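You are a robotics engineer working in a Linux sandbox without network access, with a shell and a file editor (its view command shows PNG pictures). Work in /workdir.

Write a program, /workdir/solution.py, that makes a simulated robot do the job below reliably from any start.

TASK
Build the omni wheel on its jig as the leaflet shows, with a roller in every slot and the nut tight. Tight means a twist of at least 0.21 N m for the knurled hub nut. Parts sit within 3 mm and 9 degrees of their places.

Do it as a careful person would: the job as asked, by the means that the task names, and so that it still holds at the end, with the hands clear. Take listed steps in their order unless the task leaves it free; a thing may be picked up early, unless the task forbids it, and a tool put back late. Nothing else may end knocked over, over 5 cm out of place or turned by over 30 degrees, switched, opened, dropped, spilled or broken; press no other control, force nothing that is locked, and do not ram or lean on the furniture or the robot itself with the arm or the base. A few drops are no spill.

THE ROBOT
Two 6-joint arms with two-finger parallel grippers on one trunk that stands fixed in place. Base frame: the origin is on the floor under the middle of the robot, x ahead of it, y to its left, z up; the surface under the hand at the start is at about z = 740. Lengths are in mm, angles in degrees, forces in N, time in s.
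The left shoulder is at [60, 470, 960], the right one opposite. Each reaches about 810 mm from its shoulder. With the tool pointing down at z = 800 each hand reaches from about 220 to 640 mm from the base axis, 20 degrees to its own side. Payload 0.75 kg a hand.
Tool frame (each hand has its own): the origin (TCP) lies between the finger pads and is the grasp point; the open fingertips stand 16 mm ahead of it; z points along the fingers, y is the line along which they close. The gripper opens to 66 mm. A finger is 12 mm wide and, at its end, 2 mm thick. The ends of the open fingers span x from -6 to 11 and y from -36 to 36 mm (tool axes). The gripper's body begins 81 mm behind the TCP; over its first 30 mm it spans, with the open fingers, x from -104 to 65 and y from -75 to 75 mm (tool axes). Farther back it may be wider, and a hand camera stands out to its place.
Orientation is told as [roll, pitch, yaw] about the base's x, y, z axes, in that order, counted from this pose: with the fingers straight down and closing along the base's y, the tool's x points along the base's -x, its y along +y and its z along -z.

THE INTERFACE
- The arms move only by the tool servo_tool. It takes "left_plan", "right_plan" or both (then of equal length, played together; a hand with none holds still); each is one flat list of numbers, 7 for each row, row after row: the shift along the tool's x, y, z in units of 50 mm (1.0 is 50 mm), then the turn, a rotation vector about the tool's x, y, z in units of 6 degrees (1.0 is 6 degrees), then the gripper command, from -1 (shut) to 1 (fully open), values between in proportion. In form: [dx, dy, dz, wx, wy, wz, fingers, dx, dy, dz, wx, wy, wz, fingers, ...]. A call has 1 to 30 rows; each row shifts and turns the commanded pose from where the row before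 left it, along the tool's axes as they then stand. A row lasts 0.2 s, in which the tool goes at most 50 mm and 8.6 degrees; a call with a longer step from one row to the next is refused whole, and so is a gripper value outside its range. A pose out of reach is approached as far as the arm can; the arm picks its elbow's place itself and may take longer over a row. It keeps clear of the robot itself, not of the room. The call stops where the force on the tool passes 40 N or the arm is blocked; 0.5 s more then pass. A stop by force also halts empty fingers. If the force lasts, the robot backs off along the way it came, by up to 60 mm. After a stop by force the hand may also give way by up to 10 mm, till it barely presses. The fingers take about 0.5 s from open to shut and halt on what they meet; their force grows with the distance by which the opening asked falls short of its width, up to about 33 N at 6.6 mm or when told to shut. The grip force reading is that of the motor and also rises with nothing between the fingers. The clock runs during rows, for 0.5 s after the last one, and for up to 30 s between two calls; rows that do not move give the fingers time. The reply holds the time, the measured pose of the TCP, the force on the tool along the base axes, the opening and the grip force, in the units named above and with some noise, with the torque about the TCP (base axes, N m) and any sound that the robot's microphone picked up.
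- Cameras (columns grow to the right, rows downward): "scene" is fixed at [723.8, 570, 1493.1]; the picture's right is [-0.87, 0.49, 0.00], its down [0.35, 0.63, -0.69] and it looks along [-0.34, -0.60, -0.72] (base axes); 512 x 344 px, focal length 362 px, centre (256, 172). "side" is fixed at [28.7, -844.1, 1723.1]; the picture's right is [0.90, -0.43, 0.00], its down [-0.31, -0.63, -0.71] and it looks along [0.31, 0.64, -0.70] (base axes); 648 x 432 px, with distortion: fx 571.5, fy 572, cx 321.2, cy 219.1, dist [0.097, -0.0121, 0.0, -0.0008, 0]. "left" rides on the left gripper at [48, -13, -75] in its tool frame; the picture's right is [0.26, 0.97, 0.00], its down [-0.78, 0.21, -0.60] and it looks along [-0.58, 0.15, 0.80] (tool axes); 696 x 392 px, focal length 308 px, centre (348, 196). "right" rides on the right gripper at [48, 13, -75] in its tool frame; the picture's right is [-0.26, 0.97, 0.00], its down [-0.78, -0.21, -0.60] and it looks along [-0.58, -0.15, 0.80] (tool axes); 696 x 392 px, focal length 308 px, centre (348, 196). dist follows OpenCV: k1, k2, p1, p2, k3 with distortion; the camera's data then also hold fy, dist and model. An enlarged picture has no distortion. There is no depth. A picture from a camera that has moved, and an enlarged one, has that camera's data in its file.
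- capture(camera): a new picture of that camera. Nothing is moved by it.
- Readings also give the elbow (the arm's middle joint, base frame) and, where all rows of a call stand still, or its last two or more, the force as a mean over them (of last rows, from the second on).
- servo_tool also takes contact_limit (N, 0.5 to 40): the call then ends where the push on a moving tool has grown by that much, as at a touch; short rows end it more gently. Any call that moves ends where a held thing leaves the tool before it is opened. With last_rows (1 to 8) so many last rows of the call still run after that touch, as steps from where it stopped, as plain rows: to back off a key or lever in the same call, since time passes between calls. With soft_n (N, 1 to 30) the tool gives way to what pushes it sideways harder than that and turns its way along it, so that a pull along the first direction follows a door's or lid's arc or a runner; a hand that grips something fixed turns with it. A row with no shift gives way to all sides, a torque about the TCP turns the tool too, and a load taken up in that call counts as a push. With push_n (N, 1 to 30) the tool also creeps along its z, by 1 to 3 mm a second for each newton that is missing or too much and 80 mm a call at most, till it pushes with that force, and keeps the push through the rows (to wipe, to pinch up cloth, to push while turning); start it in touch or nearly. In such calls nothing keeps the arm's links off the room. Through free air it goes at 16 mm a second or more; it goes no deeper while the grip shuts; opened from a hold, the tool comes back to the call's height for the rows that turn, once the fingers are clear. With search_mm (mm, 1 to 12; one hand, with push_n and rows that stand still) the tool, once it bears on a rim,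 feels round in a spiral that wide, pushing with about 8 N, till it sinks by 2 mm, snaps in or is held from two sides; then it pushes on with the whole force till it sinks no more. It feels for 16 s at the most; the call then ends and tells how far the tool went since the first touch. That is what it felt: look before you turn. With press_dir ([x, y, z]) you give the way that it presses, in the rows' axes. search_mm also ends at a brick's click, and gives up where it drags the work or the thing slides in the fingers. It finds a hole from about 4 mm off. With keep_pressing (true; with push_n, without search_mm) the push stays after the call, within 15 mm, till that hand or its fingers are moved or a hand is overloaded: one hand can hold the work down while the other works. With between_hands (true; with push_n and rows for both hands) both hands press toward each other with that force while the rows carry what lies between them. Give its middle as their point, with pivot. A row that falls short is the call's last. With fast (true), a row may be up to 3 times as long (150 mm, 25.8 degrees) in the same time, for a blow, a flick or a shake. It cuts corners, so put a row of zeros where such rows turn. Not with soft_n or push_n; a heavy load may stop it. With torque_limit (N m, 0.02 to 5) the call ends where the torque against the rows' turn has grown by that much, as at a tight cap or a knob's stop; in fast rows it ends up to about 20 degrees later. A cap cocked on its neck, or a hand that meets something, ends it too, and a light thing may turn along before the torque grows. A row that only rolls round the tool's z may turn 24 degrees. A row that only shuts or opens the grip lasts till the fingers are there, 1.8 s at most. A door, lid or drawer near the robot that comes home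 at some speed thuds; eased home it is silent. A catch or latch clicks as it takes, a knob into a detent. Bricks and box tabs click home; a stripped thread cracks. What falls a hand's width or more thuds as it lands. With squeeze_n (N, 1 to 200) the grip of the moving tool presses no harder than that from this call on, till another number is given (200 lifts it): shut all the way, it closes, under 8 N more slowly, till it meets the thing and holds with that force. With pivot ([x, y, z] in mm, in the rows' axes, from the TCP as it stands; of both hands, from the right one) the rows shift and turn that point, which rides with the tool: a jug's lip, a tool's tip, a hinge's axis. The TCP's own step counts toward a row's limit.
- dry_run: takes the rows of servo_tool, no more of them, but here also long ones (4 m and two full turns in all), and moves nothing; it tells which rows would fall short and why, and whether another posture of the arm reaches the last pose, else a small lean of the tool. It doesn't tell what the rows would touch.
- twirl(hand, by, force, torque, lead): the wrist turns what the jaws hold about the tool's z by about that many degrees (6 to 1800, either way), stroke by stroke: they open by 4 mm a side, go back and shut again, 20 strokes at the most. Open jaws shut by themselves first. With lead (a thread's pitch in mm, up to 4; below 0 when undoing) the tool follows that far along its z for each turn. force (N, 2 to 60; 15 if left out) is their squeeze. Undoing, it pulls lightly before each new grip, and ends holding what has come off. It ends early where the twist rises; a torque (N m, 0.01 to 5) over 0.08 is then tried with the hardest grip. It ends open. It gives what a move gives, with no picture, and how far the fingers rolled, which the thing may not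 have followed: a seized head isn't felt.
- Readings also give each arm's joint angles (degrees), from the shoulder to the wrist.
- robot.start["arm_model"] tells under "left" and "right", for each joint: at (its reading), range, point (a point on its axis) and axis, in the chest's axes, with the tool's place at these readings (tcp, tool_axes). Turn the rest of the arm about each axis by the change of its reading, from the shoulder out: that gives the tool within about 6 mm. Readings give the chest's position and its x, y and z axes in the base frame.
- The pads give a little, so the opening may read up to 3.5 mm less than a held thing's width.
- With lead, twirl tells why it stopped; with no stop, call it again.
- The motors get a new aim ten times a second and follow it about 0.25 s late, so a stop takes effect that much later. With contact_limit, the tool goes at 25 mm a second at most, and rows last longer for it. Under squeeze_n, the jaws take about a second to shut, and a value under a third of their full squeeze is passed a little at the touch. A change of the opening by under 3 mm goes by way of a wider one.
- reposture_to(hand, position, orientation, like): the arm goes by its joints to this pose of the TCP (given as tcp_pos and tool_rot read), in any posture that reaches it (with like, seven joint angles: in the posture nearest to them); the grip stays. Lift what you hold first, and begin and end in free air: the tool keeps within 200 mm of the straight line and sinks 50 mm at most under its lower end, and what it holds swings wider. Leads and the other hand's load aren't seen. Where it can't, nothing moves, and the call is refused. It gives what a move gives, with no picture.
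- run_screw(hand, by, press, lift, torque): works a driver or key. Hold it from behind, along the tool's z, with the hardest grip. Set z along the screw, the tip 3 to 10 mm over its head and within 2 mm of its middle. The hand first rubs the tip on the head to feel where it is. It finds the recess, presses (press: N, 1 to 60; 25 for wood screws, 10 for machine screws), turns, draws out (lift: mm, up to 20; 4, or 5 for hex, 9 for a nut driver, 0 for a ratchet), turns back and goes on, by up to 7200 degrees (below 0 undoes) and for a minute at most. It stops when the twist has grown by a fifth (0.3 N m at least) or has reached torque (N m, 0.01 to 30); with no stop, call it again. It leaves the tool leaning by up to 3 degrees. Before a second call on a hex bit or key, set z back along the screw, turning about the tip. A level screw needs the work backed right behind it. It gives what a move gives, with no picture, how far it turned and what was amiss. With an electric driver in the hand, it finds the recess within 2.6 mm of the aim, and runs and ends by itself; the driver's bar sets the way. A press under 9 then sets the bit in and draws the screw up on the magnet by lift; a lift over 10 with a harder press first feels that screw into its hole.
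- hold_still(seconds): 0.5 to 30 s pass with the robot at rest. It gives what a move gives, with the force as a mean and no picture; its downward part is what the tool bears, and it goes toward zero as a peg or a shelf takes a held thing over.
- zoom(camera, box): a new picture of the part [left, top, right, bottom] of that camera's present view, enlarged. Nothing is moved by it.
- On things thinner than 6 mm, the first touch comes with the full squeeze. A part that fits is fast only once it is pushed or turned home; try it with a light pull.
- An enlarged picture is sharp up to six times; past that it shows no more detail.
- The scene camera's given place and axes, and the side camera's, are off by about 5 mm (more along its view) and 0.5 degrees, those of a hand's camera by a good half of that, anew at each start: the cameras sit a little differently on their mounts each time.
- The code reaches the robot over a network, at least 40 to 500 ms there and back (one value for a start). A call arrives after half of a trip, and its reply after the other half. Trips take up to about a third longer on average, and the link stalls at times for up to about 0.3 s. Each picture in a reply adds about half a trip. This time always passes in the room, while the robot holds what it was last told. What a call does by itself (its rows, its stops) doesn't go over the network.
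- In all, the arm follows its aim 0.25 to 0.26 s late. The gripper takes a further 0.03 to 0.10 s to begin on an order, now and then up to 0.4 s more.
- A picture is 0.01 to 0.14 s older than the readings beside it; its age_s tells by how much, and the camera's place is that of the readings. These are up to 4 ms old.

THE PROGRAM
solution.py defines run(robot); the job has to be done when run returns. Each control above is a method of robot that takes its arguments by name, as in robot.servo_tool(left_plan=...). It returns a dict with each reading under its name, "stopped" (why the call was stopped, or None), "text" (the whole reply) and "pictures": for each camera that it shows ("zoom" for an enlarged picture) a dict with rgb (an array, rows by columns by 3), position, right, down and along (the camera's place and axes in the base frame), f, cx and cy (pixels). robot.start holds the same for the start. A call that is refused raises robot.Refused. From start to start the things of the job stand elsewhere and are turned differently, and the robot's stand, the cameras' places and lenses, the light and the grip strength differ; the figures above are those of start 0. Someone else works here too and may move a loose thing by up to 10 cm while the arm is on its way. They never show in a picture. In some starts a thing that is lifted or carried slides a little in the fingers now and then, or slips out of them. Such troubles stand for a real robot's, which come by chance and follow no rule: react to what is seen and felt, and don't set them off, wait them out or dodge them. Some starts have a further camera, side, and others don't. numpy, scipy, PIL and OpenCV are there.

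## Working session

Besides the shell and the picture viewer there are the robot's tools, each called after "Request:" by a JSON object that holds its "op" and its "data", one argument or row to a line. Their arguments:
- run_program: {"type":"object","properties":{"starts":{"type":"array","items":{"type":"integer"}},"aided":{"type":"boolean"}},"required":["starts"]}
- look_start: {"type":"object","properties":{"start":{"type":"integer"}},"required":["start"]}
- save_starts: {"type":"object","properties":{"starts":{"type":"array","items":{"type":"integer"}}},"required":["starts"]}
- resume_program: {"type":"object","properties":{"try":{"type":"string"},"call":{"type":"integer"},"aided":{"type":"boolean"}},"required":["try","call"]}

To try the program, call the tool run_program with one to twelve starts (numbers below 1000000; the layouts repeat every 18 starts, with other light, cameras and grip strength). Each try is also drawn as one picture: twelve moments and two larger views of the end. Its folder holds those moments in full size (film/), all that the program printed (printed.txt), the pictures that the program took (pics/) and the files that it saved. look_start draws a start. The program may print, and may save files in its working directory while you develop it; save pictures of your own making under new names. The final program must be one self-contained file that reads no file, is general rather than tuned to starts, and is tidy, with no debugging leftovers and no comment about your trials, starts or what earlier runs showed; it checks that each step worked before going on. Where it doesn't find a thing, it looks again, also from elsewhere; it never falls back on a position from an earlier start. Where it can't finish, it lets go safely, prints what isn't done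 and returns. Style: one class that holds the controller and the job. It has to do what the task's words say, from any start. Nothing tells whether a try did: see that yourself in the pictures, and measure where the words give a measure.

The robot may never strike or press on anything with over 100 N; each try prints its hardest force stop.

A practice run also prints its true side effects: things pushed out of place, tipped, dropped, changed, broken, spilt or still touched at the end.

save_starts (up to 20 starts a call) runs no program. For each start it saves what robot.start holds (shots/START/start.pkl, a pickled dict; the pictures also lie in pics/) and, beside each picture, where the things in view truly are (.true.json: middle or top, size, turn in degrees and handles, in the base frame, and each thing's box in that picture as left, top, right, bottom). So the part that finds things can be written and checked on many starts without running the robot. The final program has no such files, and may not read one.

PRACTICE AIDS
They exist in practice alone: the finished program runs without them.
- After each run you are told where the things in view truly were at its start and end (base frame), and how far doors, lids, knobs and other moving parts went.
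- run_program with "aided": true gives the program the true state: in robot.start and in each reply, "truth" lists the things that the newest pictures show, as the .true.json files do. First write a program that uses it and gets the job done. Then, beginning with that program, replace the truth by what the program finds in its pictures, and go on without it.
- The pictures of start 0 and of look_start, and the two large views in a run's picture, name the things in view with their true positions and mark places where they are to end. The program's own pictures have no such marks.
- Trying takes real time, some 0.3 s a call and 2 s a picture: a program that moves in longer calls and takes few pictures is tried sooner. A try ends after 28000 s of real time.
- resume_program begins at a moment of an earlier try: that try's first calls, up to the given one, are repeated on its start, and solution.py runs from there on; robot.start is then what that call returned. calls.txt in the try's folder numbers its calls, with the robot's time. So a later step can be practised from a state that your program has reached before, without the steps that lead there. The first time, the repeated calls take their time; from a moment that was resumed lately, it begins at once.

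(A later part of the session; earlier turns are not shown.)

```bash
cd /workdir && cat src/a_geometry.py src/b_models.py
```

```text
"""Builds the omni wheel on its jig: hub, slotted plate, rollers, spoked plate, collar and nut.

Models of the parts and of the fingers are fitted to the edges in the pictures. One filter holds
the errors of both arms and of the cameras together with the poses of all parts, so that every
picture also calibrates the arm that took it. While one hand works on the jig, the other watches.
Lengths are in mm and angles in degrees.
"""
import itertools
from collections import Counter
from types import SimpleNamespace as Record

import cv2
import numpy as np
from numpy.linalg import inv, norm
from scipy.spatial.transform import Rotation

# ------------------------------------------------------------------------------------- geometry

DOWN = np.diag([-1.0, 1.0, -1.0, 1.0])


def shift(x=0.0, y=0.0, z=0.0):
    offset = np.stack(np.broadcast_arrays(x, y, z), -1)
    pose = np.zeros(offset.shape[:-1] + (4, 4)) + np.eye(4)
    pose[..., :3, 3] = offset
    return pose


def spin(axis, degrees):
    i, j = {'x': (1, 2), 'y': (2, 0), 'z': (0, 1)}[axis]
    angle = np.radians(degrees)
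    pose = np.zeros(np.shape(angle) + (4, 4)) + np.eye(4)
    pose[..., i, i] = pose[..., j, j] = np.cos(angle)
    pose[..., j, i], pose[..., i, j] = np.sin(angle), -np.sin(angle)
    return pose


def motion(step):
    """The pose for a shift and a rotation vector."""
    pose = np.eye(4)
    pose[:3, :3], pose[:3, 3] = cv2.Rodrigues(np.radians(step[3:]))[0], step[:3]
    return pose


def step_of(pose):
    return np.r_[pose[:3, 3], np.degrees(Rotation.from_matrix(pose[:3, :3]).as_rotvec())]


def apply(pose, points):
    return np.asarray(points, float) @ pose[:3, :3].T + pose[:3, 3]


def cross(a, b):
    return a[..., [1, 2, 0]] * b[..., [2, 0, 1]] - a[..., [2, 0, 1]] * b[..., [1, 2, 0]]


def bearing(vector):
    return np.degrees(np.arctan2(vector[..., 1], vector[..., 0]))


def tilt(pose):
    return np.degrees(np.arccos(np.clip(pose[2, 2], -1, 1)))


def wrap(angle, period=360.0):
    return (angle + period / 2) % period - period / 2


def leaning(heading, lean):
    """The tool with its fingers pointing down and, by lean, toward heading."""
    return spin('z', heading) @ spin('y', -np.asarray(lean)) @ DOWN


def combinations(*axes):
    return [grid.ravel() for grid in np.meshgrid(*axes, indexing='ij')]


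def slide(start, end, count):
    """Poses on the straight way from start to end, without start."""
    step = step_of(inv(start) @ end)
    return np.array([start @ motion(step * (k + 1) / count) for k in range(count)])


# ------------------------------------------------------------------------------------- the arms

HANDS = ('right', 'left')
OTHER = {'right': 'left', 'left': 'right'}
SHOULDER = {'right': np.array([60.0, -470.0, 0.0]), 'left': np.array([60.0, 470.0, 0.0])}
JOINT_AXES = 'zyyzyz'
LINKS = [shift(), shift(), shift(60, 0, 300), shift(z=300), shift(), shift()]
HAND_LENGTH = 199.5
FULLY_OPEN = 66.0


def joint_frames(shoulder, joints):
    """The frames of the six joints and, last, that of the tool."""
    frames, pose = [], shift(*shoulder)
    for link, axis, angle in zip(LINKS, JOINT_AXES, np.moveaxis(joints, -1, 0)):
        pose = pose @ link @ spin(axis, angle)
        frames.append(pose)
    return frames + [pose @ shift(z=HAND_LENGTH)]


def joints_for(shoulder, tool):
    """Joint angles with the elbow up; NaN where the pose is out of reach."""
    wrist = tool[..., :3, 3] - HAND_LENGTH * tool[..., :3, 2] - shoulder
    out, up = norm(wrist[..., :2], axis=-1), wrist[..., 2]
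    upper, kink = np.hypot(60, 300), np.arctan2(60, 300)
    cosine = (out ** 2 + up ** 2 - upper ** 2 - 300 ** 2) / (600 * upper)
    bend = np.arccos(np.where(np.abs(cosine) < 1, cosine, np.nan))
    lift = np.arctan2(out, up) - np.arctan2(300 * np.sin(bend), upper + 300 * np.cos(bend)) - kink
    arm = [bearing(wrist), np.degrees(lift), np.degrees(bend + kink)]
    rest = spin('y', -arm[1] - arm[2]) @ spin('z', -arm[0]) @ tool
    return np.stack(arm + [bearing(rest[..., :2, 2]),
                           np.degrees(np.arccos(np.clip(rest[..., 2, 2], -1, 1))),
                           bearing(rest[..., 2, :2] * [-1, 1])], -1)


def joint_room(joints):
    """How far a posture is from the joints' ends and from a straight wrist; over 0 is usable."""
    _, lift, bend, twist, nod, roll = np.moveaxis(joints, -1, 0)
    room = np.min([69.3 - lift, (bend - 20) / 2, (150 - bend) / 2, (nod - 10) / 2, (120 - nod) / 2,
                   (135 - np.abs(twist)) / 6, (168 - np.abs(roll)) / 4], 0)
    return np.nan_to_num(room, nan=-99.0)


def friction_lag(joints, way):
    """By how much the aim of each motor has to lead a joint that moves the given way."""
    load = np.sin(np.radians(joints[1] + 11)) + 0.7 * np.sin(np.radians(joints[1] + joints[2]))
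    sag = np.array([0, 0.1 - 1.05 * load, -0.43, 0, -0.17, 0])
    return sag + way * np.array([0.26, 0.55 * load, 0.3, 0.1, 0.1, 0.22])


# ------------------------------------------------------------------------------------- the models

def ring(radius, z, count=32):
    angle = np.arange(count) * 2 * np.pi / count
    return np.c_[radius * np.cos(angle), radius * np.sin(angle), np.full(count, float(z))]


def hexagon(across_flats, z):
    return ring(across_flats / np.sqrt(3), z, 6)


def rectangle(x0, x1, y0, y1, z):
    return np.array([[x0, y0, z], [x1, y0, z], [x1, y1, z], [x0, y1, z]], float)


def loft(rings, hollow=False):
    """Corners and triangles of a skin over counter-clockwise rings that run up its outside."""
    n, m = len(rings[0]), len(rings)
    faces = []
    for k in range(m if hollow else m - 1):
        low, high = k * n, (k + 1) % m * n
        for i in range(n):
            j = (i + 1) % n
            faces += [(low + i, low + j, high + j), (low + i, high + j, high + i)]
    if not hollow:
        top = (m - 1) * n
        for i in range(1, n - 1):
            faces += [(0, i + 1, i), (top, top + i, top + i + 1)]
    return np.concatenate(rings), np.array(faces)


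def lathe(profile, count=32, hollow=False):
    return loft([ring(radius, z, count) for radius, z in profile], hollow)


def prism(profile, hollow=False):
    return loft([hexagon(across_flats, z) for across_flats, z in profile], hollow)


def block(x0, x1, y0, y1, z0, z1):
    return loft([rectangle(x0, x1, y0, y1, z) for z in (z0, z1)])


def placed(pose, solid):
    return apply(pose, solid[0]), solid[1]


def mesh(solids, spacing=3.0):
    """Joins solids, and lists their edges and points spread over their surface."""
    starts = np.cumsum([0] + [len(corners) for corners, _ in solids])
    corners = np.concatenate([corners for corners, _ in solids])
    faces = np.concatenate([faces + start for (_, faces), start in zip(solids, starts)])
    a, b, c = corners[faces].transpose(1, 0, 2)
    normals = cross(b - a, c - a)
    areas = norm(normals, axis=1) + 1e-12
    normals /= areas[:, None]
    edges = np.sort(np.c_[faces.ravel(), np.roll(faces, -1, 1).ravel()], 1)
    order = np.lexsort(edges.T)
    edges, sides = edges[order][::2], (order // 3).reshape(-1, 2)
    flatness = (normals[sides[:, 0]] * normals[sides[:, 1]]).sum(1)
    bent = flatness < 0.99995
    rng = np.random.default_rng(0)
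    chosen = rng.choice(len(faces), int(areas.sum() / 2 / spacing ** 2), p=areas / areas.sum())
    skin = (corners[faces[chosen]] * rng.dirichlet([1, 1, 1], len(chosen))[..., None]).sum(1)
    cloud = np.concatenate([corners, skin])
    cloud = cloud[np.unique(np.round(cloud / spacing * 2), axis=0, return_index=True)[1]]
    middle = (corners.min(0) + corners.max(0)) / 2
    return Record(corners=corners, faces=faces, normals=normals, levels=(normals * a).sum(1),
                  edges=edges[bent], sides=sides[bent], sharp=flatness[bent] < 0.91, skin=skin,
                  cloud=cloud, middle=middle, radius=norm(corners - middle, axis=1).max())


def teeth(solid):
    return [placed(spin('z', 15 + 30 * k), solid) for k in range(12)]


def slotted_tooth():
    """A tooth whose two posts form the notch for the rollers' pins."""
    sections = [(37, 4.95, 0), (46.5, 4.95, 0), (46.51, 16, 1), (48.4, 16, 1), (49.8, 13.9, 0),
                (49.81, 9.85, 0), (55.79, 9.85, 0), (55.8, 13.9, 0), (57.2, 16, 1), (59, 16, 1)]
    rings = []
    for r, top, chamfered in sections:
        half = 5.43 + 0.268 * (r - 50)
        narrow, shoulder = (half - 1.13, 13.9) if chamfered else (half - 0.01, top - 0.01)
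        rings.append(np.array([[r, -half, 0], [r, half, 0], [r, half, shoulder], [r, narrow, top],
                               [r, -narrow, top], [r, -half, shoulder]]))
    return loft(rings)


def spoked_tooth():
    return loft([np.array([[r, -half, 0], [r, half, 0], [r, half, 7.4], [r, -half, 7.4]])
                 for r, half in ((39.8, 2.57), (59, 7.64))])


def roller():
    tyre = lathe([(8.3, -6.8), (9.3, -6), (10, -2), (10, 2), (9.3, 6), (8.3, 6.8)], 24)
    bush, pin = lathe([(4.5, -7), (4.5, 7)], 16), lathe([(2, -11), (2, 11)], 16)
    return [placed(spin('y', 90), solid) for solid in (tyre, bush, pin)]


def finger_pair(width, sections):
    """Both fingers, from sections of z and of the corners' x and y."""
    rings = [np.array([[x0, y0 + width / 2, z], [x1, y0 + width / 2, z],
                       [x2, y1 + width / 2, z], [x3, y1 + width / 2, z]])
             for z, x0, x1, x2, x3, y0, y1 in sections]
    return [loft(rings), loft([(corners * [1, -1, 1])[[1, 0, 3, 2]] for corners in rings])]


FINGER_END = 16.0
FINGER = [(-72, -23, 23, 23, -23, 4.5, 27), (-45, -30, 30, 30, -30, 4.3, 28),
          (-22, -14.3, 20.5, 15.7, -18, 3.2, 17.7), (FINGER_END, -2.45, 8.5, 7.8, -2.45, 0.05, 1.45)]
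PAD = np.array([[x, y, FINGER_END] for y in (-10, 10) for x in (-2.45, 8.5)])
HAND_BODY = [block(-23, 28, -75, 75, -97, -72), block(-40, 12, -22, 22, -130, -97),
             block(38, 66, -27, 27, -94, -71), block(-10, 55, -27, 27, -125, -85),
             block(-120, -40, -22, 22, -133, -90), block(-38, 38, -38, 38, -230, -130)]


def hand_solids(width):
    """The gripper as convex solids; the last two are the fingers' ends."""
    return HAND_BODY + [s for k in range(3) for s in finger_pair(width, FINGER[k:k + 2])]


def pad_model(width):
    """The ends of the fingers, with only the edges of their pads for an outline."""
    model = mesh(finger_pair(width, FINGER[2:]), spacing=20)
    ends = model.corners[model.edges]
    kept = (model.edges % 4 < 2).all(1) & (ends[..., 2].max(1) > 0)
    model.edges, model.sides, model.sharp = model.edges[kept], model.sides[kept], model.sharp[kept]
    return model


def hull_planes(solid):
    """Rows of normal and level for the planes that bound a convex solid."""
    a, b, c = solid[0][solid[1]].transpose(1, 0, 2)
    normals = cross(b - a, c - a)
    normals = np.unique(np.round(normals / norm(normals, axis=1)[:, None], 3) + 0.0, axis=0)
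    return np.c_[normals, (solid[0] @ normals.T).max(0)]


BOARD = 7.7

# period: the turn after which a part looks the same; stride: the steps in which its turn is sought. radius, height and colour: how it shows on the
# table, colour as ranges of log red/green, log blue/green and log brightness against the table's.
# share: how much of its outline has to be found. width: what the fingers close on.
KINDS = {
    'jig': Record(
        solids=[block(-75, 75, -75, 75, 0, BOARD),
                prism([(68, BOARD), (68, 17.3), (30.9, 17.3), (28.7, 15.5), (28.7, BOARD)], hollow=True)],
        period=180, stride=15, radius=36, height=15, colour=[(0.25, 9), (-9, -0.05), (-0.9, 9)], share=0.6),
    'slotted plate': Record(
        solids=[lathe([(40, 0), (40, 4)], 48), *teeth(slotted_tooth()),
                prism([(29.2, 4), (29.2, 16), (16.75, 16), (16.75, 4)], hollow=True)],
        period=60, stride=6, radius=52, height=8, colour=[(-9, -0.2), (0.6, 9), (-9, 9)], share=0.4, width=29.2),
    'spoked plate': Record(
        solids=[lathe([(40, 3.3), (40, 7.4)], 48), *teeth(spoked_tooth()),
                lathe([(16, 7.4), (16, 19.5), (9.9, 19.5), (9.9, 7.4)], hollow=True)],
        period=30, stride=7.5, radius=48, height=8, colour=[(-9, 0.02), (0.12, 0.7), (-0.3, 9)], share=0.45, width=32),
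    'hub': Record(
        solids=[prism([(28, 0), (28, 9.4)]), prism([(16, 9.4), (16, 40.7), (10.3, 45.5)]),
                lathe([(3.9, 45.5), (3.9, 65.8), (3, 66.5)], 20)],
        period=60, stride=15, radius=15, height=9, colour=[(-9, 0.06), (0.06, 0.7), (-1.2, 9)], share=0.53, width=16),
    'collar': Record(
        solids=[lathe([(15, 0), (15, 7.5), (14.5, 8), (5, 8), (4.5, 7.5), (4.5, 0)], hollow=True)],
        period=0, stride=0, radius=15, height=6, colour=[(0.5, 9), (-0.3, 9), (-9, 9)], share=0.5, width=30),
    'nut': Record(
        solids=[lathe([(15, 4), (15, 14), (4.4, 14), (4.4, 4)], hollow=True)],
        period=0, stride=0, radius=15, height=12, colour=[(-0.1, 0.45), (-9, -0.3), (-9, 9)], share=0.4, width=30),
    'roller': Record(
        solids=roller(),
        period=180, stride=45, radius=10, height=16, colour=[(-9, 0.3), (-9, 0.7), (-9, -0.9)], share=0.45, width=20),
}
BARE_TABLE = [(-0.2, 0.3), (-0.35, 0.16), (-1.0, 9)]
ROLLERS = [f'roller {k + 1}' for k in range(12)]
NAMES = {kind: ROLLERS if kind == 'roller' else [kind] for kind in KINDS}
PARTS = sum(NAMES.values(), [])


def turns_of(kind):
    """The turns that leave a part as it was."""
    if kind == 'roller':
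        flip, roll = combinations([0, 180], np.arange(-44, 45, 4))
        return spin('z', flip) @ spin('x', roll)
    return spin('z', np.arange(0, 360, KINDS[kind].period or 10))


def yaws_of(kind):
    """The turns from which the search for a lying part sets out."""
    about = KINDS[kind]
    return wrap(np.arange(0, about.period, about.stride), about.period) if about.period else np.zeros(1)


def grasps_of(kind, drop):
    """The tool's poses against a held part; one that is to drop into its seat is held less deep."""
    if kind == 'roller':
        lean, side = combinations(np.arange(-40, 45, 4), [-1, 0, 1]) if drop else (np.arange(-32, 41, 8), None)
        across = 3 + 2.5 * (side if drop else np.clip(lean / 30, -1, 1))
        overhang = np.maximum(*np.subtract.outer(PAD[:2, 0], across) * np.sin(np.radians(lean)))
        depth = (3.7 - overhang) / np.cos(np.radians(lean)) - drop / 8
        return (leaning(0, lean) @ shift(-across, 0, depth - FINGER_END))[depth > 1.5]
    across, height = {'hub': (3, 22), 'slotted plate': (3, 9.5), 'spoked plate': (6.5, 11),
                      'collar': (7.5, 2.3), 'nut': (7, 3.4)}[kind]
    leans = [42, 46] if kind == 'nut' else np.arange(24, 57, 4)
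    return shift(z=height) @ leaning(0, leans) @ shift(-across, 0, -FINGER_END)


def backed_off(tool, distance):
    """The tool drawn back between its pads, as steeply upward as they allow."""
    way = np.array([0, 0, 1]) - tool[2, 1] * tool[:3, 1]
    return shift(*distance * way / norm(way)) @ tool
```

```bash
cd /workdir && cat src/c_pictures.py src/d_filter.py | head -c 29000
```

```text
# ------------------------------------------------------------------------------------- pictures

def camera_pose(shot):
    u, _, v = np.linalg.svd(np.array([shot['right'], shot['down'], shot['along']], float).T)
    pose = shift(*shot['position'])
    pose[:3, :3] = u @ v
    return pose


def picture_from(shot, camera):
    rgb = np.asarray(shot['rgb'])
    tones = cv2.GaussianBlur(np.sqrt(rgb.astype(np.float32) + 4) * 16, (0, 0), 0.7)
    colours = 2 * np.log(tones) @ np.float32([[1, 0, 1 / 3], [-1, -1, 1 / 3], [0, 1, 1 / 3]])
    return Record(camera=camera, rgb=rgb, tones=tones, colours=colours, grain=None, f=shot['f'],
                  size=np.array(rgb.shape[1::-1]), centre=np.array([shot['cx'], shot['cy']]) - 0.5)


def project(picture, points):
    return points[..., :2] / np.maximum(points[..., 2:], 1.0) * picture.f + picture.centre


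def in_frame(picture, pixels, margin=3):
    return ((pixels > margin) & (pixels < picture.size - 1 - margin)).all(-1)


def lookup(image, pixels):
    pixels = pixels.astype(np.float32)
    return cv2.remap(image, pixels[..., 0], pixels[..., 1], cv2.INTER_LINEAR,
                     borderMode=cv2.BORDER_REPLICATE)


def hidden(points, scene):
    """Which points lie behind a mesh of the scene; all is in the camera's frame."""
    behind = np.zeros(len(points), bool)
    ranges = norm(points, axis=1)
    probes = (points * (1 - 0.25 / ranges)[:, None]).astype(np.float32)
    for model, pose in scene:
        near = norm(cross(points, apply(pose, model.middle)), axis=1) < model.radius * ranges
        near = np.flatnonzero(near & ~behind)
        if not len(near):
            continue
        facing = model.normals @ inv(pose)[:3, 3] - model.levels > 1e-3
        a, b, c = apply(pose, model.corners)[model.faces[facing]].transpose(1, 0, 2)
        volume = (a * cross(b, c)).sum(1)
        solid = np.abs(volume) > 1e-6
        u, v, w = [probes[near] @ (cross(p, q)[solid].T / volume[solid]).astype(np.float32)
                   for p, q in ((b, c), (c, a), (a, b))]
        behind[near] = ((np.minimum(np.minimum(u, v), w) > 0) & (u + v + w > 1)).any(1)
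    return behind


def outline(picture, model, pose, scene, count=500):
    """Points on the model's visible edges, and the edges' normals in the picture."""
    facing = (model.normals @ inv(pose)[:3, 3] - model.levels > 0)[model.sides]
    ends = model.corners[model.edges[(facing[:, 0] != facing[:, 1]) | (facing[:, 0] & model.sharp)]]
    ends = ends[(apply(pose, ends)[..., 2] > 20).all(1)]
    along = np.diff(project(picture, apply(pose, ends)), axis=1)[:, 0]
    lengths = norm(along, axis=1)
    marks = np.r_[0, np.cumsum(lengths)]
    stride = max(4.0, marks[-1] / (3 * count))
    at = np.arange(stride / 2, marks[-1], stride)
    edge = np.searchsorted(marks, at) - 1
    share = ((at - marks[edge]) / lengths[edge])[:, None]
    points = ends[edge, 0] * (1 - share) + ends[edge, 1] * share
    seen = in_frame(picture, project(picture, apply(pose, points)))
    seen[seen] = ~hidden(apply(pose, points[seen]), scene)
    return points[seen], (along[edge] / lengths[edge, None])[seen][:, ::-1] * [-1, 1]


def edge_peaks(picture, pixels, normals, reach):
    """Offsets and strengths of the four strongest edges that cross each normal."""
    steps = np.arange(-reach - 1, reach + 1.01, 0.5)
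    lines = pixels[:, None] + steps[:, None] * normals[:, None]
    tangents = normals[:, None, ::-1] * [-1, 1]
    left, middle, right = [lookup(picture.tones, lines + k * tangents) for k in (-1.5, 0, 1.5)]
    tones = (left + middle + right) / 3
    slope = norm(tones[:, 2:] - tones[:, :-2], axis=2)
    before, here, after = slope[:, :-2], slope[:, 1:-1], slope[:, 2:]
    aslant = norm(right - left, axis=2)[:, 2:-2] > 1.6 * here
    strengths = np.where((here >= before) & (here > after) & (here > 2.5) & ~aslant, here, 0)
    offsets = steps[2:-2] + 0.25 * (before - after) / np.minimum(before - 2 * here + after, -1e-6)
    best = np.argsort(-strengths, 1)[:, :4]
    return np.take_along_axis(offsets, best, 1), np.take_along_axis(strengths, best, 1)


def best_shift(picture, pixels, normals, spread):
    """The shift that lays an outline best on edges of its direction, given the shift's spread."""
    if picture.grain is None:
        tones = cv2.GaussianBlur(picture.tones, (0, 0), 1.5)
        dx, dy = cv2.Sobel(tones, cv2.CV_32F, 1, 0) / 8, cv2.Sobel(tones, cv2.CV_32F, 0, 1) / 8
        xx, yy, xy = (dx * dx).sum(2), (dy * dy).sum(2), (dx * dy).sum(2)
        picture.grain = [cv2.GaussianBlur(part / (xx + yy + 16), (0, 0), 1.5)
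                         for part in (xx - yy, 2 * xy)]
    reach = int(min(3.5 * np.sqrt(np.diag(spread).max()), 200)) + 1
    side = 2 * reach + 1
    cosines, sines = [np.pad(part, reach) for part in picture.grain]
    score = np.zeros((side, side), np.float32)
    for (u, v), (nx, ny) in zip(np.round(pixels).astype(int), normals.astype(np.float32)):
        score += (nx * nx - ny * ny) * cosines[v:v + side, u:u + side]
        score += 2 * nx * ny * sines[v:v + side, u:u + side]
    shifts = np.stack(np.meshgrid(*[np.arange(-reach, reach + 1)] * 2), -1).reshape(-1, 2)
    score = score.ravel() / len(pixels) * (1 - 0.025 * ((shifts @ inv(spread)) * shifts).sum(1)).clip(0)
    return shifts[score.argmax()], score.max()


def likeness(colours, ranges):
    """How well colours lie within the ranges, from 0 to 1."""
    low, high = np.transpose(ranges)
    inside = np.minimum(colours - low, high - colours) / [0.08, 0.08, 0.3]
    return np.clip(inside.min(-1) + 0.5, 0, 1).astype(np.float32)


def blobs(image, background, radius):
    """Rows and columns of the round patches of image that lie on background, the clearest first."""
    offsets = np.arange(-int(1.9 * radius), int(1.9 * radius) + 1)
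    distance = np.hypot(*np.meshgrid(offsets, offsets)) / radius
    inner, outer = distance < 0.9, (distance > 1.4) & (distance < 1.9)
    score = cv2.filter2D(image, -1, inner / inner.sum()) * cv2.filter2D(background, -1, outer / outer.sum()) ** 2
    peaks = np.argwhere((score > 0.2) & (score == cv2.dilate(score, (distance < 1.5).astype(np.uint8))))
    return peaks[np.argsort(-score[tuple(peaks.T)])]


# ------------------------------------------------------------------------------------- the robot

TABLE_HEIGHT = 740.0
ROLLER_HEIGHT = 16.0
GRID = 2.0
TABLE_GRID = np.stack(np.meshgrid(np.arange(220, 760, GRID), np.arange(-520, 520, GRID), [0]), -1)[:, :, 0]
ARM_SPREAD = np.array([1.2, 1.5, 1.5, 2.5, 2.0, 2.5])
HAND_SPREAD = np.array([0.7, 0.7, 0.7, 0.22, 0.22, 0.22])
RELUCTANCE = np.array([0.04, 0.12, 0.15, 0.16, 0.12, 0.24])
KEENNESS = np.array([0.025, 0.03, 0.05, 0.08, 0.06, 0.12])
JOINT_STRIDE = np.array([3.0, 3.0, 4.0, 7.0, 7.0, 8.0])
FINGERTIP = (3, 0, 12)
SIDE = {'right': 1, 'left': -1}
SURVEY = [(290, 150, 1030, 10, 5), (400, 260, 1000, 15, 5), (470, 130, 1000, 15, 18)]
LAST_TURN, TWIST = 35.0, 0.3
SEARCH = [(440, 110, 930, 50, 10), (520, 300, 950, 35, 5), (330, 400, 960, -10, 0), (270, 220, 950, 30, -15)]
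HOVER, NEARLY, LIFT = 40.0, 14.0, 25.0
GAPS_TO_TAKE, GAP_TO_LET_GO = (7.0, 4.0), 3.0
SQUEEZE, HARDEST, PAD_GIVE = 15.0, 200.0, 0.9
STUD_TOP = 75.5
NUT_START, NUT_HOME, NUT_PARTING, PITCH = 61.5, 54.3, 40.0, 1.25
TURNING_GRASPS = shift(-0.5, 0, 1.8) @ leaning(0, [42, 44, 46, 48, 50]) @ shift(-8.5, 0, -FINGER_END)
PLAY = {'jig': np.zeros(6), 'hub': [0.1, 0.1, 0.05, 0.2, 0.2, 0.4], 'slotted plate': [0.15, 0.15, 0.15, 0.4, 0.4, 1],
        'spoked plate': [0.15, 0.15, 0.15, 0.4, 0.4, 1]}
RACK_PATCH = np.array([[x, y, 9.0] for x in range(-33, 34, 3) for y in range(-33, 34, 3) if np.hypot(x, y) < 35])


def view_from(hand, x, y, z, heading, lean):
    return shift(x, -y * SIDE[hand], z) @ leaning(heading * SIDE[hand], lean)


def seat_for(kind, parent, pose, gates, within, hand=None):
    """gates are the heights above the seat at which the part has to pass a rim within so much."""
    return Record(label=kind, kind=kind, parent=parent, pose=pose, gates=gates, within=within, hand=hand)


def slot_at(azimuth, hand):
    slot = seat_for('roller', 'slotted plate', None, [11], 0.9, hand)
    slot.label, slot.azimuth = f'roller at {azimuth} degrees', azimuth
    return slot


def drops_for(seat):
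    """The heights from which a part may be let fall into its seat, where the fingers have no room."""
    return (0.0, 2.0, 4.0, 6.0) if seat.kind == 'roller' else (0.0,)


SEATS = [
    seat_for('hub', 'jig', shift(z=9), [8.3], 0.6),
    seat_for('slotted plate', 'hub', shift(z=10), [56.5, 35], 1.0),
    slot_at(0, None),
    *[slot_at(azimuth, 'right') for azimuth in (-30, -60, -90)],
    *[slot_at(azimuth, 'left') for azimuth in (30, 60, 90, 120, 150)],
    *[slot_at(azimuth, 'right') for azimuth in (240, 210)],
    slot_at(180, None),
    seat_for('spoked plate', 'slotted plate', shift(z=16.3), [40.2, 6], 1.0),
    seat_for('collar', 'hub', shift(z=46.2), [20.3], 0.6),
    seat_for('nut', 'hub', shift(z=NUT_START), [5], 0.6),
]


class WheelBuilder:
    """The controller of both arms, the estimate of the scene, and the job."""

    Setback = type('Setback', (Exception,), {'__doc__': 'A step did not work and may be tried anew.'})

    def __init__(self, robot):
        self.robot = robot
        self.models = {kind: mesh(about.solids) for kind, about in KINDS.items()}
        self.frames, self.state, self.cov = {}, np.zeros(0), np.zeros((0, 0))
        self.arms, self.lenses, self.table_colour = {}, {}, {}
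        self.lost, self.tries = [], Counter()
        self.seated, self.tight, self.turner = {}, False, HANDS[0]
        start = robot.start
        for hand in HANDS:
            shoulder = np.round(start['chest position']) + SHOULDER[hand]
            tool = self.read_tool(start, hand)
            self.arms[hand] = Record(
                shoulder=shoulder, joints=joints_for(shoulder, tool), aim=tool, way=np.zeros(6),
                trim=np.zeros((3, 6)), held_up=np.zeros(6), wish=np.zeros(6), grip=1.0, plan=None, width=start[hand + '_width'],
                mount=inv(tool) @ camera_pose(start['pictures'][hand]))
            shot = picture_from(start['pictures'][hand], hand)
            self.lenses[hand] = Record(f=shot.f, size=shot.size, centre=shot.centre)
        self.start_estimate()

    def start_estimate(self):
        """Sets out from the robot's own figures, with no thing known."""
        self.things, self.racks, self.homes = {}, {}, {}
        for hand, arm in self.arms.items():
            self.attach(hand + ' arm', None, shift(), ARM_SPREAD)
            self.attach(hand, hand + ' arm', shift(), HAND_SPREAD)
            self.attach(hand + ' camera', hand, arm.mount, [3, 3, 4.5, 0.35, 0.35, 0.35])
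        self.attach('table', None, shift(500, 0, TABLE_HEIGHT), [0, 0, 4, 0.2, 0.2, 0], rest=shift(x=-500))
        for name in PARTS:
            self.attach(name, 'table', shift(), np.zeros(6))
        self.update_poses()

    def log(self, *words, pictures=(), names=()):
        pass

    # --------------------------------------------------------------------------------- the filter

    def attach(self, name, parent, pivot, spread, rest=shift()):
        """Starts a frame's estimate anew: parent, then pivot, then an unknown motion, then rest."""
        if name in self.frames:
            at = self.frames[name].at
        else:
            at = slice(len(self.state), len(self.state) + 6)
            self.state, self.cov = np.pad(self.state, (0, 6)), np.pad(self.cov, (0, 6))
        self.frames[name] = Record(parent=parent, pivot=pivot, rest=rest, at=at)
        self.state[at] = self.cov[at, :] = self.cov[:, at] = 0
        self.cov[at, at] = np.diag(np.maximum(spread, 0.02) ** 2)

    def loosen(self, name, spread):
        """Allows for a thing having moved by about so much."""
        at = self.frames[name].at
        self.cov[at, at] += np.diag(np.square(spread))

    def update_poses(self):
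        """Each frame's pose, and how it shifts and turns about the origin with the state."""
        self.pose, self.lever = {None: shift()}, {None: np.zeros((6, len(self.state)))}

        def visit(name):
            if name in self.pose:
                return
            frame = self.frames[name]
            visit(frame.parent)
            lever = self.lever[frame.parent].copy()
            if name.endswith(' arm'):
                arm = self.arms[name.split()[0]]
                *joints, pose = joint_frames(arm.shoulder, arm.joints + self.state[frame.at])
                axes = np.radians([f[:3, 'xyz'.index(axis)] for f, axis in zip(joints, JOINT_AXES)])
                lever[:, frame.at] = np.c_[cross(np.array(joints)[:, :3, 3], axes), axes].T
            else:
                pivot = self.pose[frame.parent] @ frame.pivot
                moved = pivot @ motion(self.state[frame.at])
                axes = np.radians(pivot[:3, :3].T)
                lever[:3, frame.at] = np.hstack([pivot[:3, :3], cross(moved[:3, 3], axes).T])
                lever[3:, frame.at][:, 3:] = axes.T
                pose = moved @ frame.rest
            self.pose[name], self.lever[name] = pose, lever

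        for name in self.frames:
            if name in self.things or name not in PARTS:
                visit(name)

    def relative_lever(self, name, other):
        """How name moves against other with the state: the shift of its origin, and its turn."""
        lever = self.lever[name] - self.lever[other]
        lever[:3] += cross(lever[3:].T, self.pose[name][:3, 3]).T
        return lever

    def doubt(self, name, other):
        """The largest standard deviation of name's place against other."""
        lever = self.relative_lever(name, other)[:3]
        return np.sqrt(np.linalg.eigvalsh(lever @ self.cov @ lever.T).max())

    def snapshot(self):
        return [part.copy() for part in (self.state, self.cov, self.frames, self.things)]

    def restore(self, snapshot):
        self.state, self.cov, self.frames, self.things = [part.copy() for part in snapshot]
        self.update_poses()

    def set_joints(self, hand, tool):
        """Takes a new reading; the part of the hand's error that is local fades as the arm moves."""
        arm, at = self.arms[hand], self.frames[hand].at
        joints = joints_for(arm.shoulder, tool)
        turned = np.abs(joints - arm.joints).max()
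        keep = np.exp(-turned / 50 - 0.04 * min(turned / 0.5, 1))
        arm.joints = joints
        self.state[at] *= keep
        self.cov[at, :] *= keep
        self.cov[:, at] *= keep
        self.cov[at, at] += np.diag(HAND_SPREAD ** 2) * (1 - keep ** 2)

    # --------------------------------------------------------------------------------- looking

    def look(self, camera, point=None, radius=0.0):
        """A picture enlarged on a ball about point, or of the whole view."""
        lens = self.lenses[camera]
        low, size = np.zeros(2), lens.size.astype(float)
        if point is not None:
            local = apply(inv(self.pose[camera + ' camera']), point)
            size = size * np.clip(2 * radius * lens.f / max(local[2], 30) / size[1], 1 / 5.5, 1)
            low = np.clip(project(lens, local) - size / 2, 0, lens.size - size)
        box = [int(round(value)) for value in (*low, *(low + size))]
        shot = self.robot.zoom(camera=camera, box=box)['pictures']['zoom']
        self.set_joints(camera, camera_pose(shot) @ inv(self.arms[camera].mount))
        self.update_poses()
        return picture_from(shot, camera)

    def model_of(self, name):
        if name in HANDS:
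            return pad_model(self.arms[name].width)
        return self.models[self.things[name]]

    def scene_for(self, picture):
        """All that may hide something, in the camera's frame."""
        view = inv(self.pose[picture.camera + ' camera'])
        scene = [(self.model_of(name), view @ self.pose[name]) for name in self.things]
        for hand, arm in self.arms.items():
            solids = hand_solids(arm.width)[len(HAND_BODY) * (hand == picture.camera):]
            scene.append((mesh(solids, spacing=50), view @ self.pose[hand]))
        return scene

    def trace(self, pictures, names, count=500):
        """The outlines that the named things should show in the pictures."""
        traces = []
        for picture in pictures:
            scene, view = self.scene_for(picture), inv(self.pose[picture.camera + ' camera'])
            for name in names:
                points, normals = outline(picture, self.model_of(name), view @ self.pose[name], scene, count)
                if len(points) >= 8:
                    traces.append(Record(picture=picture, name=name, points=points, normals=normals))
        return traces

    def pixels_of(self, trace, normals):
        """Where the points show, and how far they go along normals as their thing moves."""
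        camera, pose = self.pose[trace.picture.camera + ' camera'], self.pose[trace.name]
        world = apply(pose, trace.points)
        local = apply(inv(camera), world)
        slope = np.c_[normals, -(normals * local[:, :2]).sum(1) / local[:, 2]]
        slope = slope * (trace.picture.f / local[:, 2:]) @ camera[:3, :3].T
        return project(trace.picture, local), np.c_[slope, cross(world - pose[:3, 3], slope)]

    def absorb(self, prior, findings):
        """One step of the filter; findings are (trace, slopes, misses, weights)."""
        state, information = prior
        pull, information = information @ (state - self.state), information.copy()
        for trace, slopes, misses, weights in findings:
            camera = trace.picture.camera + ' camera'
            sight = self.pose[trace.name][:3, 3] - self.pose[camera][:3, 3]
            size = 25 if trace.name in HANDS else self.model_of(trace.name).radius
            slack = np.hypot(0.1, 0.4 * norm(sight) / trace.picture.f)
            floor = np.diag([slack ** 2] * 3 + [(1.2 * slack / size) ** 2] * 3)
            floor[:3, :3] += np.outer(sight, sight) * (slack / size) ** 2
            normal = slopes.T @ (slopes * weights[:, None])
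            damping = inv(np.eye(6) + normal @ floor)
            lever = self.relative_lever(trace.name, camera)
            information += lever.T @ damping @ normal @ lever
            pull += lever.T @ damping @ slopes.T @ (weights * misses)
        cov = inv(information)
        self.cov = (cov + cov.T) / 2
        self.state = self.state + self.cov @ pull
        self.update_poses()

    def fit(self, pictures, names, near=50.0, rough=0.0):
        """Fits the named things to the pictures' edges; gives the share of each outline found.

        The things are sought within about near, and their edges from rough away, both in mm.
        """
        self.update_poses()
        prior, goals = (self.state.copy(), inv(self.cov)), []
        for name in names:
            for picture in pictures:
                goals += self.seek(picture, name, near)
                for _ in range(2 * bool(goals)):
                    self.absorb(prior, [self.goal_finding(*goal) for goal in goals])
        shares = {}
        rounds = [(4, rough * 0.72 ** k) for k in range(4 * (rough > 0))] + [(4 * 0.72 ** k, 0) for k in range(6)]
        for k, (pixel_spread, true_spread) in enumerate(rounds):
            if k % 2 == 0:
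                traces = self.trace(pictures, names, 150 if true_spread else 400)
            findings, hits = [], {name: [] for name in names}
            for trace in traces:
                pixels, slopes = self.pixels_of(trace, trace.normals)
                spread = max(pixel_spread, true_spread * norm(slopes[0, :3]))
                offsets, strengths = edge_peaks(trace.picture, pixels, trace.normals, int(3 * spread + 2))
                odds = np.minimum(strengths, 25) * np.exp(-0.5 * (offsets / (1.5 * spread)) ** 2)
                best = np.arange(len(odds)), odds.argmax(1)
                misses = offsets[best]
                weights = odds[best] / (odds.sum(1) + 3) / (spread ** 2 + misses ** 2) / 4
                findings.append((trace, slopes, misses, weights))
                hits[trace.name] += list((np.abs(misses) < 1.2) & (strengths[best] > 0))
            self.absorb(prior, findings)
            shares = {name: np.sum(hit) / max(len(hit), 30) for name, hit in hits.items()}
        return shares

    def seek(self, picture, name, near):
        """Where in the picture a thing is, if that is too uncertain for a direct fit."""
        goals = []
        for trace in self.trace([picture], [name], count=120):
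            count = len(trace.points)
            slopes = [self.pixels_of(trace, np.tile(axis, (count, 1)))[1].mean(0) for axis in np.eye(2)]
            lever = np.array(slopes) @ self.relative_lever(name, picture.camera + ' camera')
            limit = np.array(slopes)[:, :3] @ np.array(slopes)[:, :3].T * near ** 2
            spread = inv(inv(lever @ self.cov @ lever.T + np.eye(2)) + inv(limit))
            if np.diag(spread).max() > 3 ** 2:
                pixels = self.pixels_of(trace, trace.normals)[0]
                goals.append((trace, pixels + best_shift(picture, pixels, trace.normals, spread)[0]))
        return goals

    def goal_finding(self, trace, goal):
        count = len(goal)
        across, down = [self.pixels_of(trace, np.tile(axis, (count, 1))) for axis in np.eye(2)]
        return trace, np.r_[across[1], down[1]], (goal - across[0]).T.ravel(), np.full(2 * count, 0.25 / count)

    # --------------------------------------------------------------------------------- finding

    def on_table(self, name):
        return inv(self.pose['table']) @ self.pose[name]

    def is_loose(self, name):
        return name != 'jig' and self.frames[name].parent == 'table'

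    def is_astray(self, name):
        """Whether a part lies on the wheel but not in its place."""
        return self.frames[name].parent in PARTS + ['jig'] and name not in self.seated.values()

    def forget(self, name):
        self.lost.append(self.pose[name][:3, 3])
        del self.things[name]
        self.update_poses()

    def table_view(self, picture, height):
        """The picture's colours as seen from above, and where it has any."""
        view = inv(self.pose[picture.camera + ' camera']) @ self.pose['table']
        pixels = project(picture, apply(view, TABLE_GRID + [0, 0, height]))
        return lookup(picture.colours, pixels), in_frame(picture, pixels)

    def learn_table_colour(self, picture):
        colours, seen = self.table_view(picture, 0)
        colours = colours[seen & (np.abs(TABLE_GRID - [500, 0, 0]) < [200, 400, 1]).all(-1)]
        self.table_colour[picture.camera] = np.median(colours[colours[:, 2] > np.percentile(colours[:, 2], 80) - 0.6], 0)

    def spots(self, picture, kind):
        """Places that have a kind's colour, with bare table round them and no known thing on them."""
        about = KINDS[kind]
        colours, seen = self.table_view(picture, about.height)
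        colours = colours - self.table_colour[picture.camera]
        peaks = blobs(likeness(colours, about.colour) * seen, likeness(colours, BARE_TABLE) * seen, about.radius / GRID)
        spots = TABLE_GRID[tuple(peaks.T)] + [0, 0, about.height]
        view = inv(self.pose[picture.camera + ' camera']) @ self.pose['table']
        return [spot for spot in spots[~hidden(apply(view, spots), self.scene_for(picture))]
                if all(norm((self.on_table(name)[:3, 3] - spot)[:2]) > KINDS[known].radius + about.radius
                       for name, known in self.things.items() if self.is_loose(name))]

    def shows(self, picture, name):
        """How much of a thing should be in view, and how much of that has its colour."""
        model, pose = self.model_of(name), inv(self.pose[picture.camera + ' camera']) @ self.pose[name]
        points = apply(pose, model.skin[:400])
        points = points[~hidden(points, [(model, pose)])]
        seen = in_frame(picture, project(picture, points))
        if seen.any():
            seen[seen] = ~hidden(points[seen], self.scene_for(picture))
        if not seen.any():
            return 0.0, 0.0
        colours = lookup(picture.colours, project(picture, points[None, seen])) - self.table_colour[picture.camera]
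        return seen.mean(), likeness(colours, KINDS[self.things[name]].colour).mean()

    def best_fit(self, pictures, name, parent, poses, spread, others=(), **options):
        """Fits a thing from each of the poses in turn, keeps the best fit and gives its share."""
        before, fits = self.snapshot(), []
        for pose in poses:
            self.restore(before)
            self.attach(name, parent, pose, spread)
            fits.append((self.fit(pictures, [*others, name], **options)[name], self.snapshot()))
        share, best = max(fits, key=lambda fit: fit[0])
        self.restore(best)
        return share

    def recognise(self, picture, name, kind, spot):
        """Adds a thing to the known ones if its model fits the picture at that spot."""
        before = self.snapshot()
        self.things[name] = kind
        height, rise = (ROLLER_HEIGHT - 1, 3) if kind == 'roller' else (0, 0)
        poses = shift(*spot[:2], height) @ spin('z', yaws_of(kind))
        share = self.best_fit([picture], name, 'table', poses, [200, 200, rise, 0, 0, KINDS[kind].stride], near=4)
        seen, coloured = self.shows(picture, name)
        self.log('recognise', name, spot[:2], share, seen, coloured)
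        if share > KINDS[kind].share and (seen > 0.7 and coloured > 0.4 or kind == 'jig' and seen > 0.5):
            return True
        self.restore(before)
        return False

    def find_fingers(self, picture):
        """Finds how the camera sits on its hand, from the dark fingers' outline with all inside it blanked."""
        blanked = Record(**vars(picture))
        blanked.tones = np.maximum(picture.tones, 0.65 * np.percentile(picture.tones, 70, axis=(0, 1))).astype(np.float32)
        return self.fit([blanked], [picture.camera], rough=2.5)

    def review(self, picture):
        """Brings the estimate in line with a wide picture: what has gone is dropped, what is new is added."""
        self.learn_table_colour(picture)
        seen = {name: self.shows(picture, name)[0] for name in self.things}
        names = sorted((name for name in seen if seen[name] > 0.3), key=lambda name: -self.model_of(name).radius)
        fingers = [picture.camera]
        before = self.snapshot()
        shares = self.fit([picture], fingers + names)
        doubtful = [name for name in names if shares[name] < 0.85 * KINDS[self.things[name]].share]
        if doubtful:
            self.restore(before)
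            self.fit([picture], fingers + [name for name in names if name not in doubtful])
        for name in filter(self.is_loose, doubtful):
            if self.has_gone(picture, name):
                del self.things[name]
            else:
                self.recognise(picture, name, self.things[name], self.on_table(name)[:3, 3])
        for kind in KINDS:
            for spot in self.spots(picture, kind)[:2 + len(NAMES[kind])] if self.missing(kind) else ():
                if self.missing(kind):
                    self.recognise(picture, self.missing(kind)[0], kind, spot)
        return shares

    def has_gone(self, picture, name):
        seen, coloured = self.shows(picture, name)
        return seen > 0.7 and coloured < 0.3

    def missing(self, kind):
        return [name for name in NAMES[kind] if name not in self.things]
```

```bash
cd /workdir && cat src/c_pictures.py src/d_filter.py | tail -c +29001; cat src/e_motion.py src/f_plan.py
```

```text
    # --------------------------------------------------------------------------------- moving

    @staticmethod
    def read_tool(reply, hand):
        roll, pitch, yaw = reply[hand + '_tool_rot']
        return shift(*reply[hand + '_tcp_pos']) @ spin('z', yaw) @ spin('y', pitch) @ spin('x', roll) @ DOWN

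    def note(self, reply):
        self.reply = reply
        for hand, arm in self.arms.items():
            self.set_joints(hand, self.read_tool(reply, hand))
            arm.width = reply[hand + '_width']
        self.update_poses()

    def readings_for(self, hand, tools):
        """The joint readings at which the hand truly has these poses."""
        local = motion(self.state[self.frames[hand].at])
        return joints_for(self.arms[hand].shoulder, tools @ inv(local)) - self.state[self.frames[hand + ' arm'].at]

    def tools_for(self, hand, joints):
        joints = joints + self.state[self.frames[hand + ' arm'].at]
        return joint_frames(self.arms[hand].shoulder, joints)[-1] @ motion(self.state[self.frames[hand].at])

    def reposture(self, hand, tool):
        """Goes to a pose in free air by the robot's own means, after which the aim is known exactly."""
        angles = Rotation.from_matrix((tool @ DOWN)[:3, :3]).as_euler('xyz', degrees=True)
        self.note(self.robot.reposture_to(hand=hand, position=tool[:3, 3].tolist(), orientation=angles.tolist()))
        self.arms[hand].aim, self.arms[hand].way = tool, np.zeros(6)

    def send(self, hand, aims, **options):
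        """Plays commanded poses as rows. From a stop on, the robot itself makes up for the sag there."""
        arm, rows = self.arms[hand], []
        for aim in aims:
            step = step_of(inv(arm.aim) @ aim)
            for pose in slide(arm.aim, aim, int(max(norm(step[:3]) / 45, norm(step[3:]) / 8)) + 1):
                rows.append([*step_of(inv(arm.aim) @ pose) / [50, 50, 50, 6, 6, 6], arm.grip])
                arm.aim = pose
        for first in range(0, len(rows), 30):
            plan = {hand + '_plan': np.ravel(rows[first:first + 30]).tolist()}
            self.note(self.robot.servo_tool(**plan, **options))
            if self.reply['stopped']:
                arm.aim, arm.way = self.read_tool(self.reply, hand), np.zeros(6)
                arm.held_up = 0.8 * friction_lag(arm.joints, 0)
                raise self.Setback(f'the {hand} arm was stopped: {self.reply["stopped"]}')

    def felt(self, hand, change):
        """The part of a change of the joints that shows at the fingertips."""
        lever = self.lever[hand][:, self.frames[hand + ' arm'].at].copy()
        lever[:3] += cross(lever[3:].T, apply(self.pose[hand], FINGERTIP)).T
        lever *= np.array([1, 1, 0.7, 57, 57, 57])[:, None]
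        return np.linalg.solve(lever.T @ lever + 1.5 * np.eye(6), lever.T @ lever @ change)

    def aims_for(self, hand, path, least=RELUCTANCE):
        """Commanded poses that lead the joints through path, making up for sag and friction."""
        arm, aims = self.arms[hand], []
        if not np.isfinite(path).all():
            raise self.Setback(f'the {hand} hand cannot reach there')
        mark = arm.joints
        for joints in path:
            moving = np.abs(joints - mark) > least
            arm.way, mark = np.where(moving, np.sign(joints - mark), arm.way), np.where(moving, joints, mark)
            trim = arm.trim[arm.way.astype(int) + 1, np.arange(6)]
            aims.append(joints + friction_lag(joints, arm.way) + trim - arm.held_up)
        return list(joint_frames(arm.shoulder, np.array(aims))[-1])

    def drive(self, hand, path, rest=1, learn=True, least=RELUCTANCE, **options):
        """Moves the joints through path, one posture a row, and learns from where they come to rest."""
        arm, wish = self.arms[hand], path[-1]
        offset = arm.joints - arm.wish
        if np.abs(offset).max() < 2:
            path = path + np.outer(np.arange(1, len(path) + 1) / len(path), offset - self.felt(hand, offset))
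        aims = self.aims_for(hand, path, least)
        self.send(hand, aims + aims[-1:] * rest, **options)
        arm.wish = wish
        if learn:
            miss = np.clip(self.felt(hand, path[-1] - arm.joints), -0.6, 0.6)
            arm.trim += miss * np.where(np.arange(-1, 2)[:, None] == arm.way, 0.35, 0.21)

    def straight(self, hand, goal, stride=8.0, **options):
        step = step_of(inv(self.pose[hand]) @ goal)
        count = int(max(norm(step[:3]) / stride, norm(step[3:]) / 4)) + 1
        self.drive(hand, self.readings_for(hand, slide(self.pose[hand], goal, count)), **options)

    def settle(self, hand, goal, within=0.6, point=FINGERTIP, tries=7, upright=2.0):
        """Corrects the hand's pose until a point of it is that close sideways; gives the miss."""
        for left in range(tries, -1, -1):
            miss = apply(goal, point) - apply(self.pose[hand], point)
            turn = norm(step_of(inv(self.pose[hand]) @ goal)[3:])
            miss = max(norm(miss[:2]), abs(miss[2]) / upright, turn / 1.5)
            if miss < within or not left:
                self.log('settle', tries - left, miss)
                return miss
            self.straight(hand, goal, least=KEENNESS)

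    def set_fingers(self, hand, width, squeeze=HARDEST):
        """Opens the fingers to width, or with a width of 0 shuts them with the given force."""
        arm = self.arms[hand]
        arm.grip = float(np.clip(2 * width / FULLY_OPEN - 1, -1, 1))
        self.send(hand, [arm.aim] * (2 if width else 4), squeeze_n=squeeze)

    # --------------------------------------------------------------------------------- planning

    def held_by(self, hand):
        return next((name for name in self.things if self.frames[name].parent == hand), None)

    def obstacles(self, hand, without=None):
        """Points on all that the hand must not touch, as rows of x, y and z."""
        clouds = [apply(self.pose[name], self.model_of(name).cloud) for name in self.things
                  if name not in (without, self.held_by(hand))]
        for patch in self.racks.values():
            place = self.on_table(without)[:3, 3] if without else np.full(3, np.inf)
            if place[2] > ROLLER_HEIGHT - 3 or norm((place - patch.mean(0))[:2]) > 35:
                clouds.append(apply(self.pose['table'], patch))
        return np.concatenate([np.zeros((0, 3))] + clouds).T.astype(np.float32, order='C')

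    def clearance(self, tool, solids, points, enough):
        """How far the solids, which ride with the tool, stay from the points and from the table."""
        back, height = inv(tool).astype(np.float32), (inv(self.pose['table']) @ tool)[2]
        x, y, z = points = back[:3, :3] @ points + back[:3, 3:]
        least = enough
        for corners, planes in solids:
            (x0, y0, z0), (x1, y1, z1) = corners.min(0) - least, corners.max(0) + least
            near = points[:, (z > z0) & (z < z1) & (y > y0) & (y < y1) & (x > x0) & (x < x1)]
            if near.size:
                least = min(least, (planes[:, :3] @ near - planes[:, 3:]).max(0).min())
            least = min(least, (corners @ height[:3]).min() + height[3] + 5 * (corners[:, 2].max() > 0))
        return least

    def body(self, hand, width, load=None):
        """The convex solids of a hand, and a box round the thing that it holds."""
        solids = hand_solids(width)
        if load:
            corners = self.model_of(load).corners
            box = block(*np.c_[corners.min(0), corners.max(0)].ravel())
            solids = solids + [placed(inv(self.pose[hand]) @ self.pose[load], box)]
        return [(np.float32(solid[0]), np.float32(hull_planes(solid))) for solid in solids]

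    def travel(self, hand, goal, **options):
        """Takes the hand to a pose in the free, on as low an arch as clears everything."""
        arm = self.arms[hand]
        start, end = arm.joints, self.readings_for(hand, goal)
        if not np.isfinite(end).all():
            raise self.Setback(f'the {hand} hand cannot reach there')
        solids = self.body(hand, max(arm.width, (arm.grip + 1) * FULLY_OPEN / 2), self.held_by(hand))
        other = mesh(hand_solids(self.arms[OTHER[hand]].width), spacing=12).cloud
        points = np.hstack([self.obstacles(hand), apply(self.pose[OTHER[hand]], other).T], dtype=np.float32)
        needed = min(self.clearance(tool, solids, points, 15) for tool in (self.pose[hand], goal)) - 2
        best = -np.inf, None
        for arch in (0, 20, 45, 75, 110, 150):
            count = int(1.3 * max(np.abs((end - start) / JOINT_STRIDE).max(), arch / 10)) + 2
            time = np.linspace(0, 1, count + 1)[1:]
            tools = self.tools_for(hand, start + np.outer(time ** 2 * (3 - 2 * time), end - start))
            tools = shift(z=arch * np.sin(np.pi * time)) @ tools
            path = self.readings_for(hand, tools)
            if not np.abs(np.diff(np.r_[[start], path], axis=0)).max() < 25:
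                continue
            between = np.concatenate([slide(a, b, 2) for a, b in zip([self.pose[hand], *tools], tools)])
            room = min(self.clearance(tool, solids, points, needed) for tool in between)
            best = max(best, (room, path), key=lambda option: option[0])
            if room >= needed:
                break
        if best[0] < min(needed, 3):
            raise self.Setback(f'the {hand} hand has no free way')
        self.drive(hand, best[1], rest=2, **options)

    def viewpoint(self, hand, point, distance, azimuth, elevation):
        """The tool's pose from which its camera has the point above the fingers in its picture."""
        sight = self.arms[hand].mount[:3, :3] @ [0, -0.36, 1]
        sight /= norm(sight)
        turn = leaning(azimuth + 180, 90 - elevation)
        turn = turn @ spin('x', np.degrees(np.arcsin(sight[1]))) @ spin('y', np.degrees(np.arctan2(-sight[0], sight[2])))
        return shift(*point) @ turn @ shift(*(-distance * sight - self.arms[hand].mount[:3, 3]))

    def ease(self, hand, tools, lift):
        """How well the arm reaches poses and those lifted above them: 1 is well, under 0 not at all."""
        rooms = [joint_room(self.readings_for(hand, shift(z=z) @ tools)) for z in (0, lift)]
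        return np.minimum(np.min(rooms, 0), 9) / 9

    def best_pose(self, hand, tools, lift, solids, points, floor=-np.inf):
        """The most fitting of some poses of the tool, if its merit is over floor; else None."""
        ease = self.ease(hand, tools, lift)
        merits, best = np.sqrt(ease.clip(0)) - (1 + tools[:, 2, 2]) - np.abs(tools[:, 2, 1]) / 2, None
        for index in sorted(np.flatnonzero(ease > 0), key=lambda index: -merits[index]):
            if merits[index] + 2 <= floor:
                break
            room = self.clearance(tools[index], solids, points, 4.0)
            if room > 0 and merits[index] + np.sqrt(room) > floor:
                floor = merits[index] + np.sqrt(room)
                best = Record(merit=floor, index=index, room=room)
        return best

    def plan(self, hand, name, seat):
        """How the hand best takes a part and sets it on a seat, or None if it cannot."""
        kind = self.things[name]
        turns, points, best = turns_of(kind), self.obstacles(hand, without=name), None
        bodies = {gap: self.body(hand, KINDS[kind].width + 2 * gap) for gap in GAPS_TO_TAKE}
        for drop in drops_for(seat):
            parting = KINDS[kind].width + 2 * GAP_TO_LET_GO - drop / 2
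            solids, place = self.body(hand, parting), self.pose[seat.parent] @ shift(z=drop) @ seat.pose
            for grasp in grasps_of(kind, drop):
                floor = best.merit + drop / 10 - 3.7 if best else -np.inf
                setting = self.best_pose(hand, place @ turns @ grasp, seat.gates[0] + 10, solids, points, floor)
                tools = self.pose[name] @ turns @ grasp
                lowest = (tools[:, 2, :3] @ PAD.T).min(1) + tools[:, 2, 3] - self.pose[name][2, 3]
                above_rails = np.flatnonzero((lowest > -4.2) | (kind != 'roller') | self.is_astray(name))
                for gap in GAPS_TO_TAKE if setting else ():
                    bonus = setting.merit + (gap - drop) / 10
                    taking = self.best_pose(hand, tools[above_rails], HOVER, bodies[gap], points,
                                            best.merit - bonus if best else -np.inf)
                    if taking:
                        best = Record(hand=hand, name=name, seat=seat, merit=taking.merit + bonus, room=setting.room, grasp=grasp,
                                      width=KINDS[kind].width + 2 * gap, taken=turns[above_rails[taking.index]],
                                      parting=parting, set=turns[setting.index], drop=drop)
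            if best and best.room > 2:
                break
        return best

    def replan(self, plan, seat):
        """Fits a plan to the way in which the part now lies in the fingers."""
        plan.seat, plan.grasp = seat, inv(self.pose[plan.name]) @ self.pose[plan.hand]
        turns, solids = turns_of(seat.kind), self.body(plan.hand, plan.parting)
        for drop in drops_for(seat):
            tools = self.pose[seat.parent] @ shift(z=drop) @ seat.pose @ turns @ plan.grasp
            setting = self.best_pose(plan.hand, tools, seat.gates[0] + 10, solids, self.obstacles(plan.hand))
            if setting:
                plan.set, plan.drop = turns[setting.index], drop
                return
        raise self.Setback(f'the {seat.kind} cannot be set down as it is held')
```

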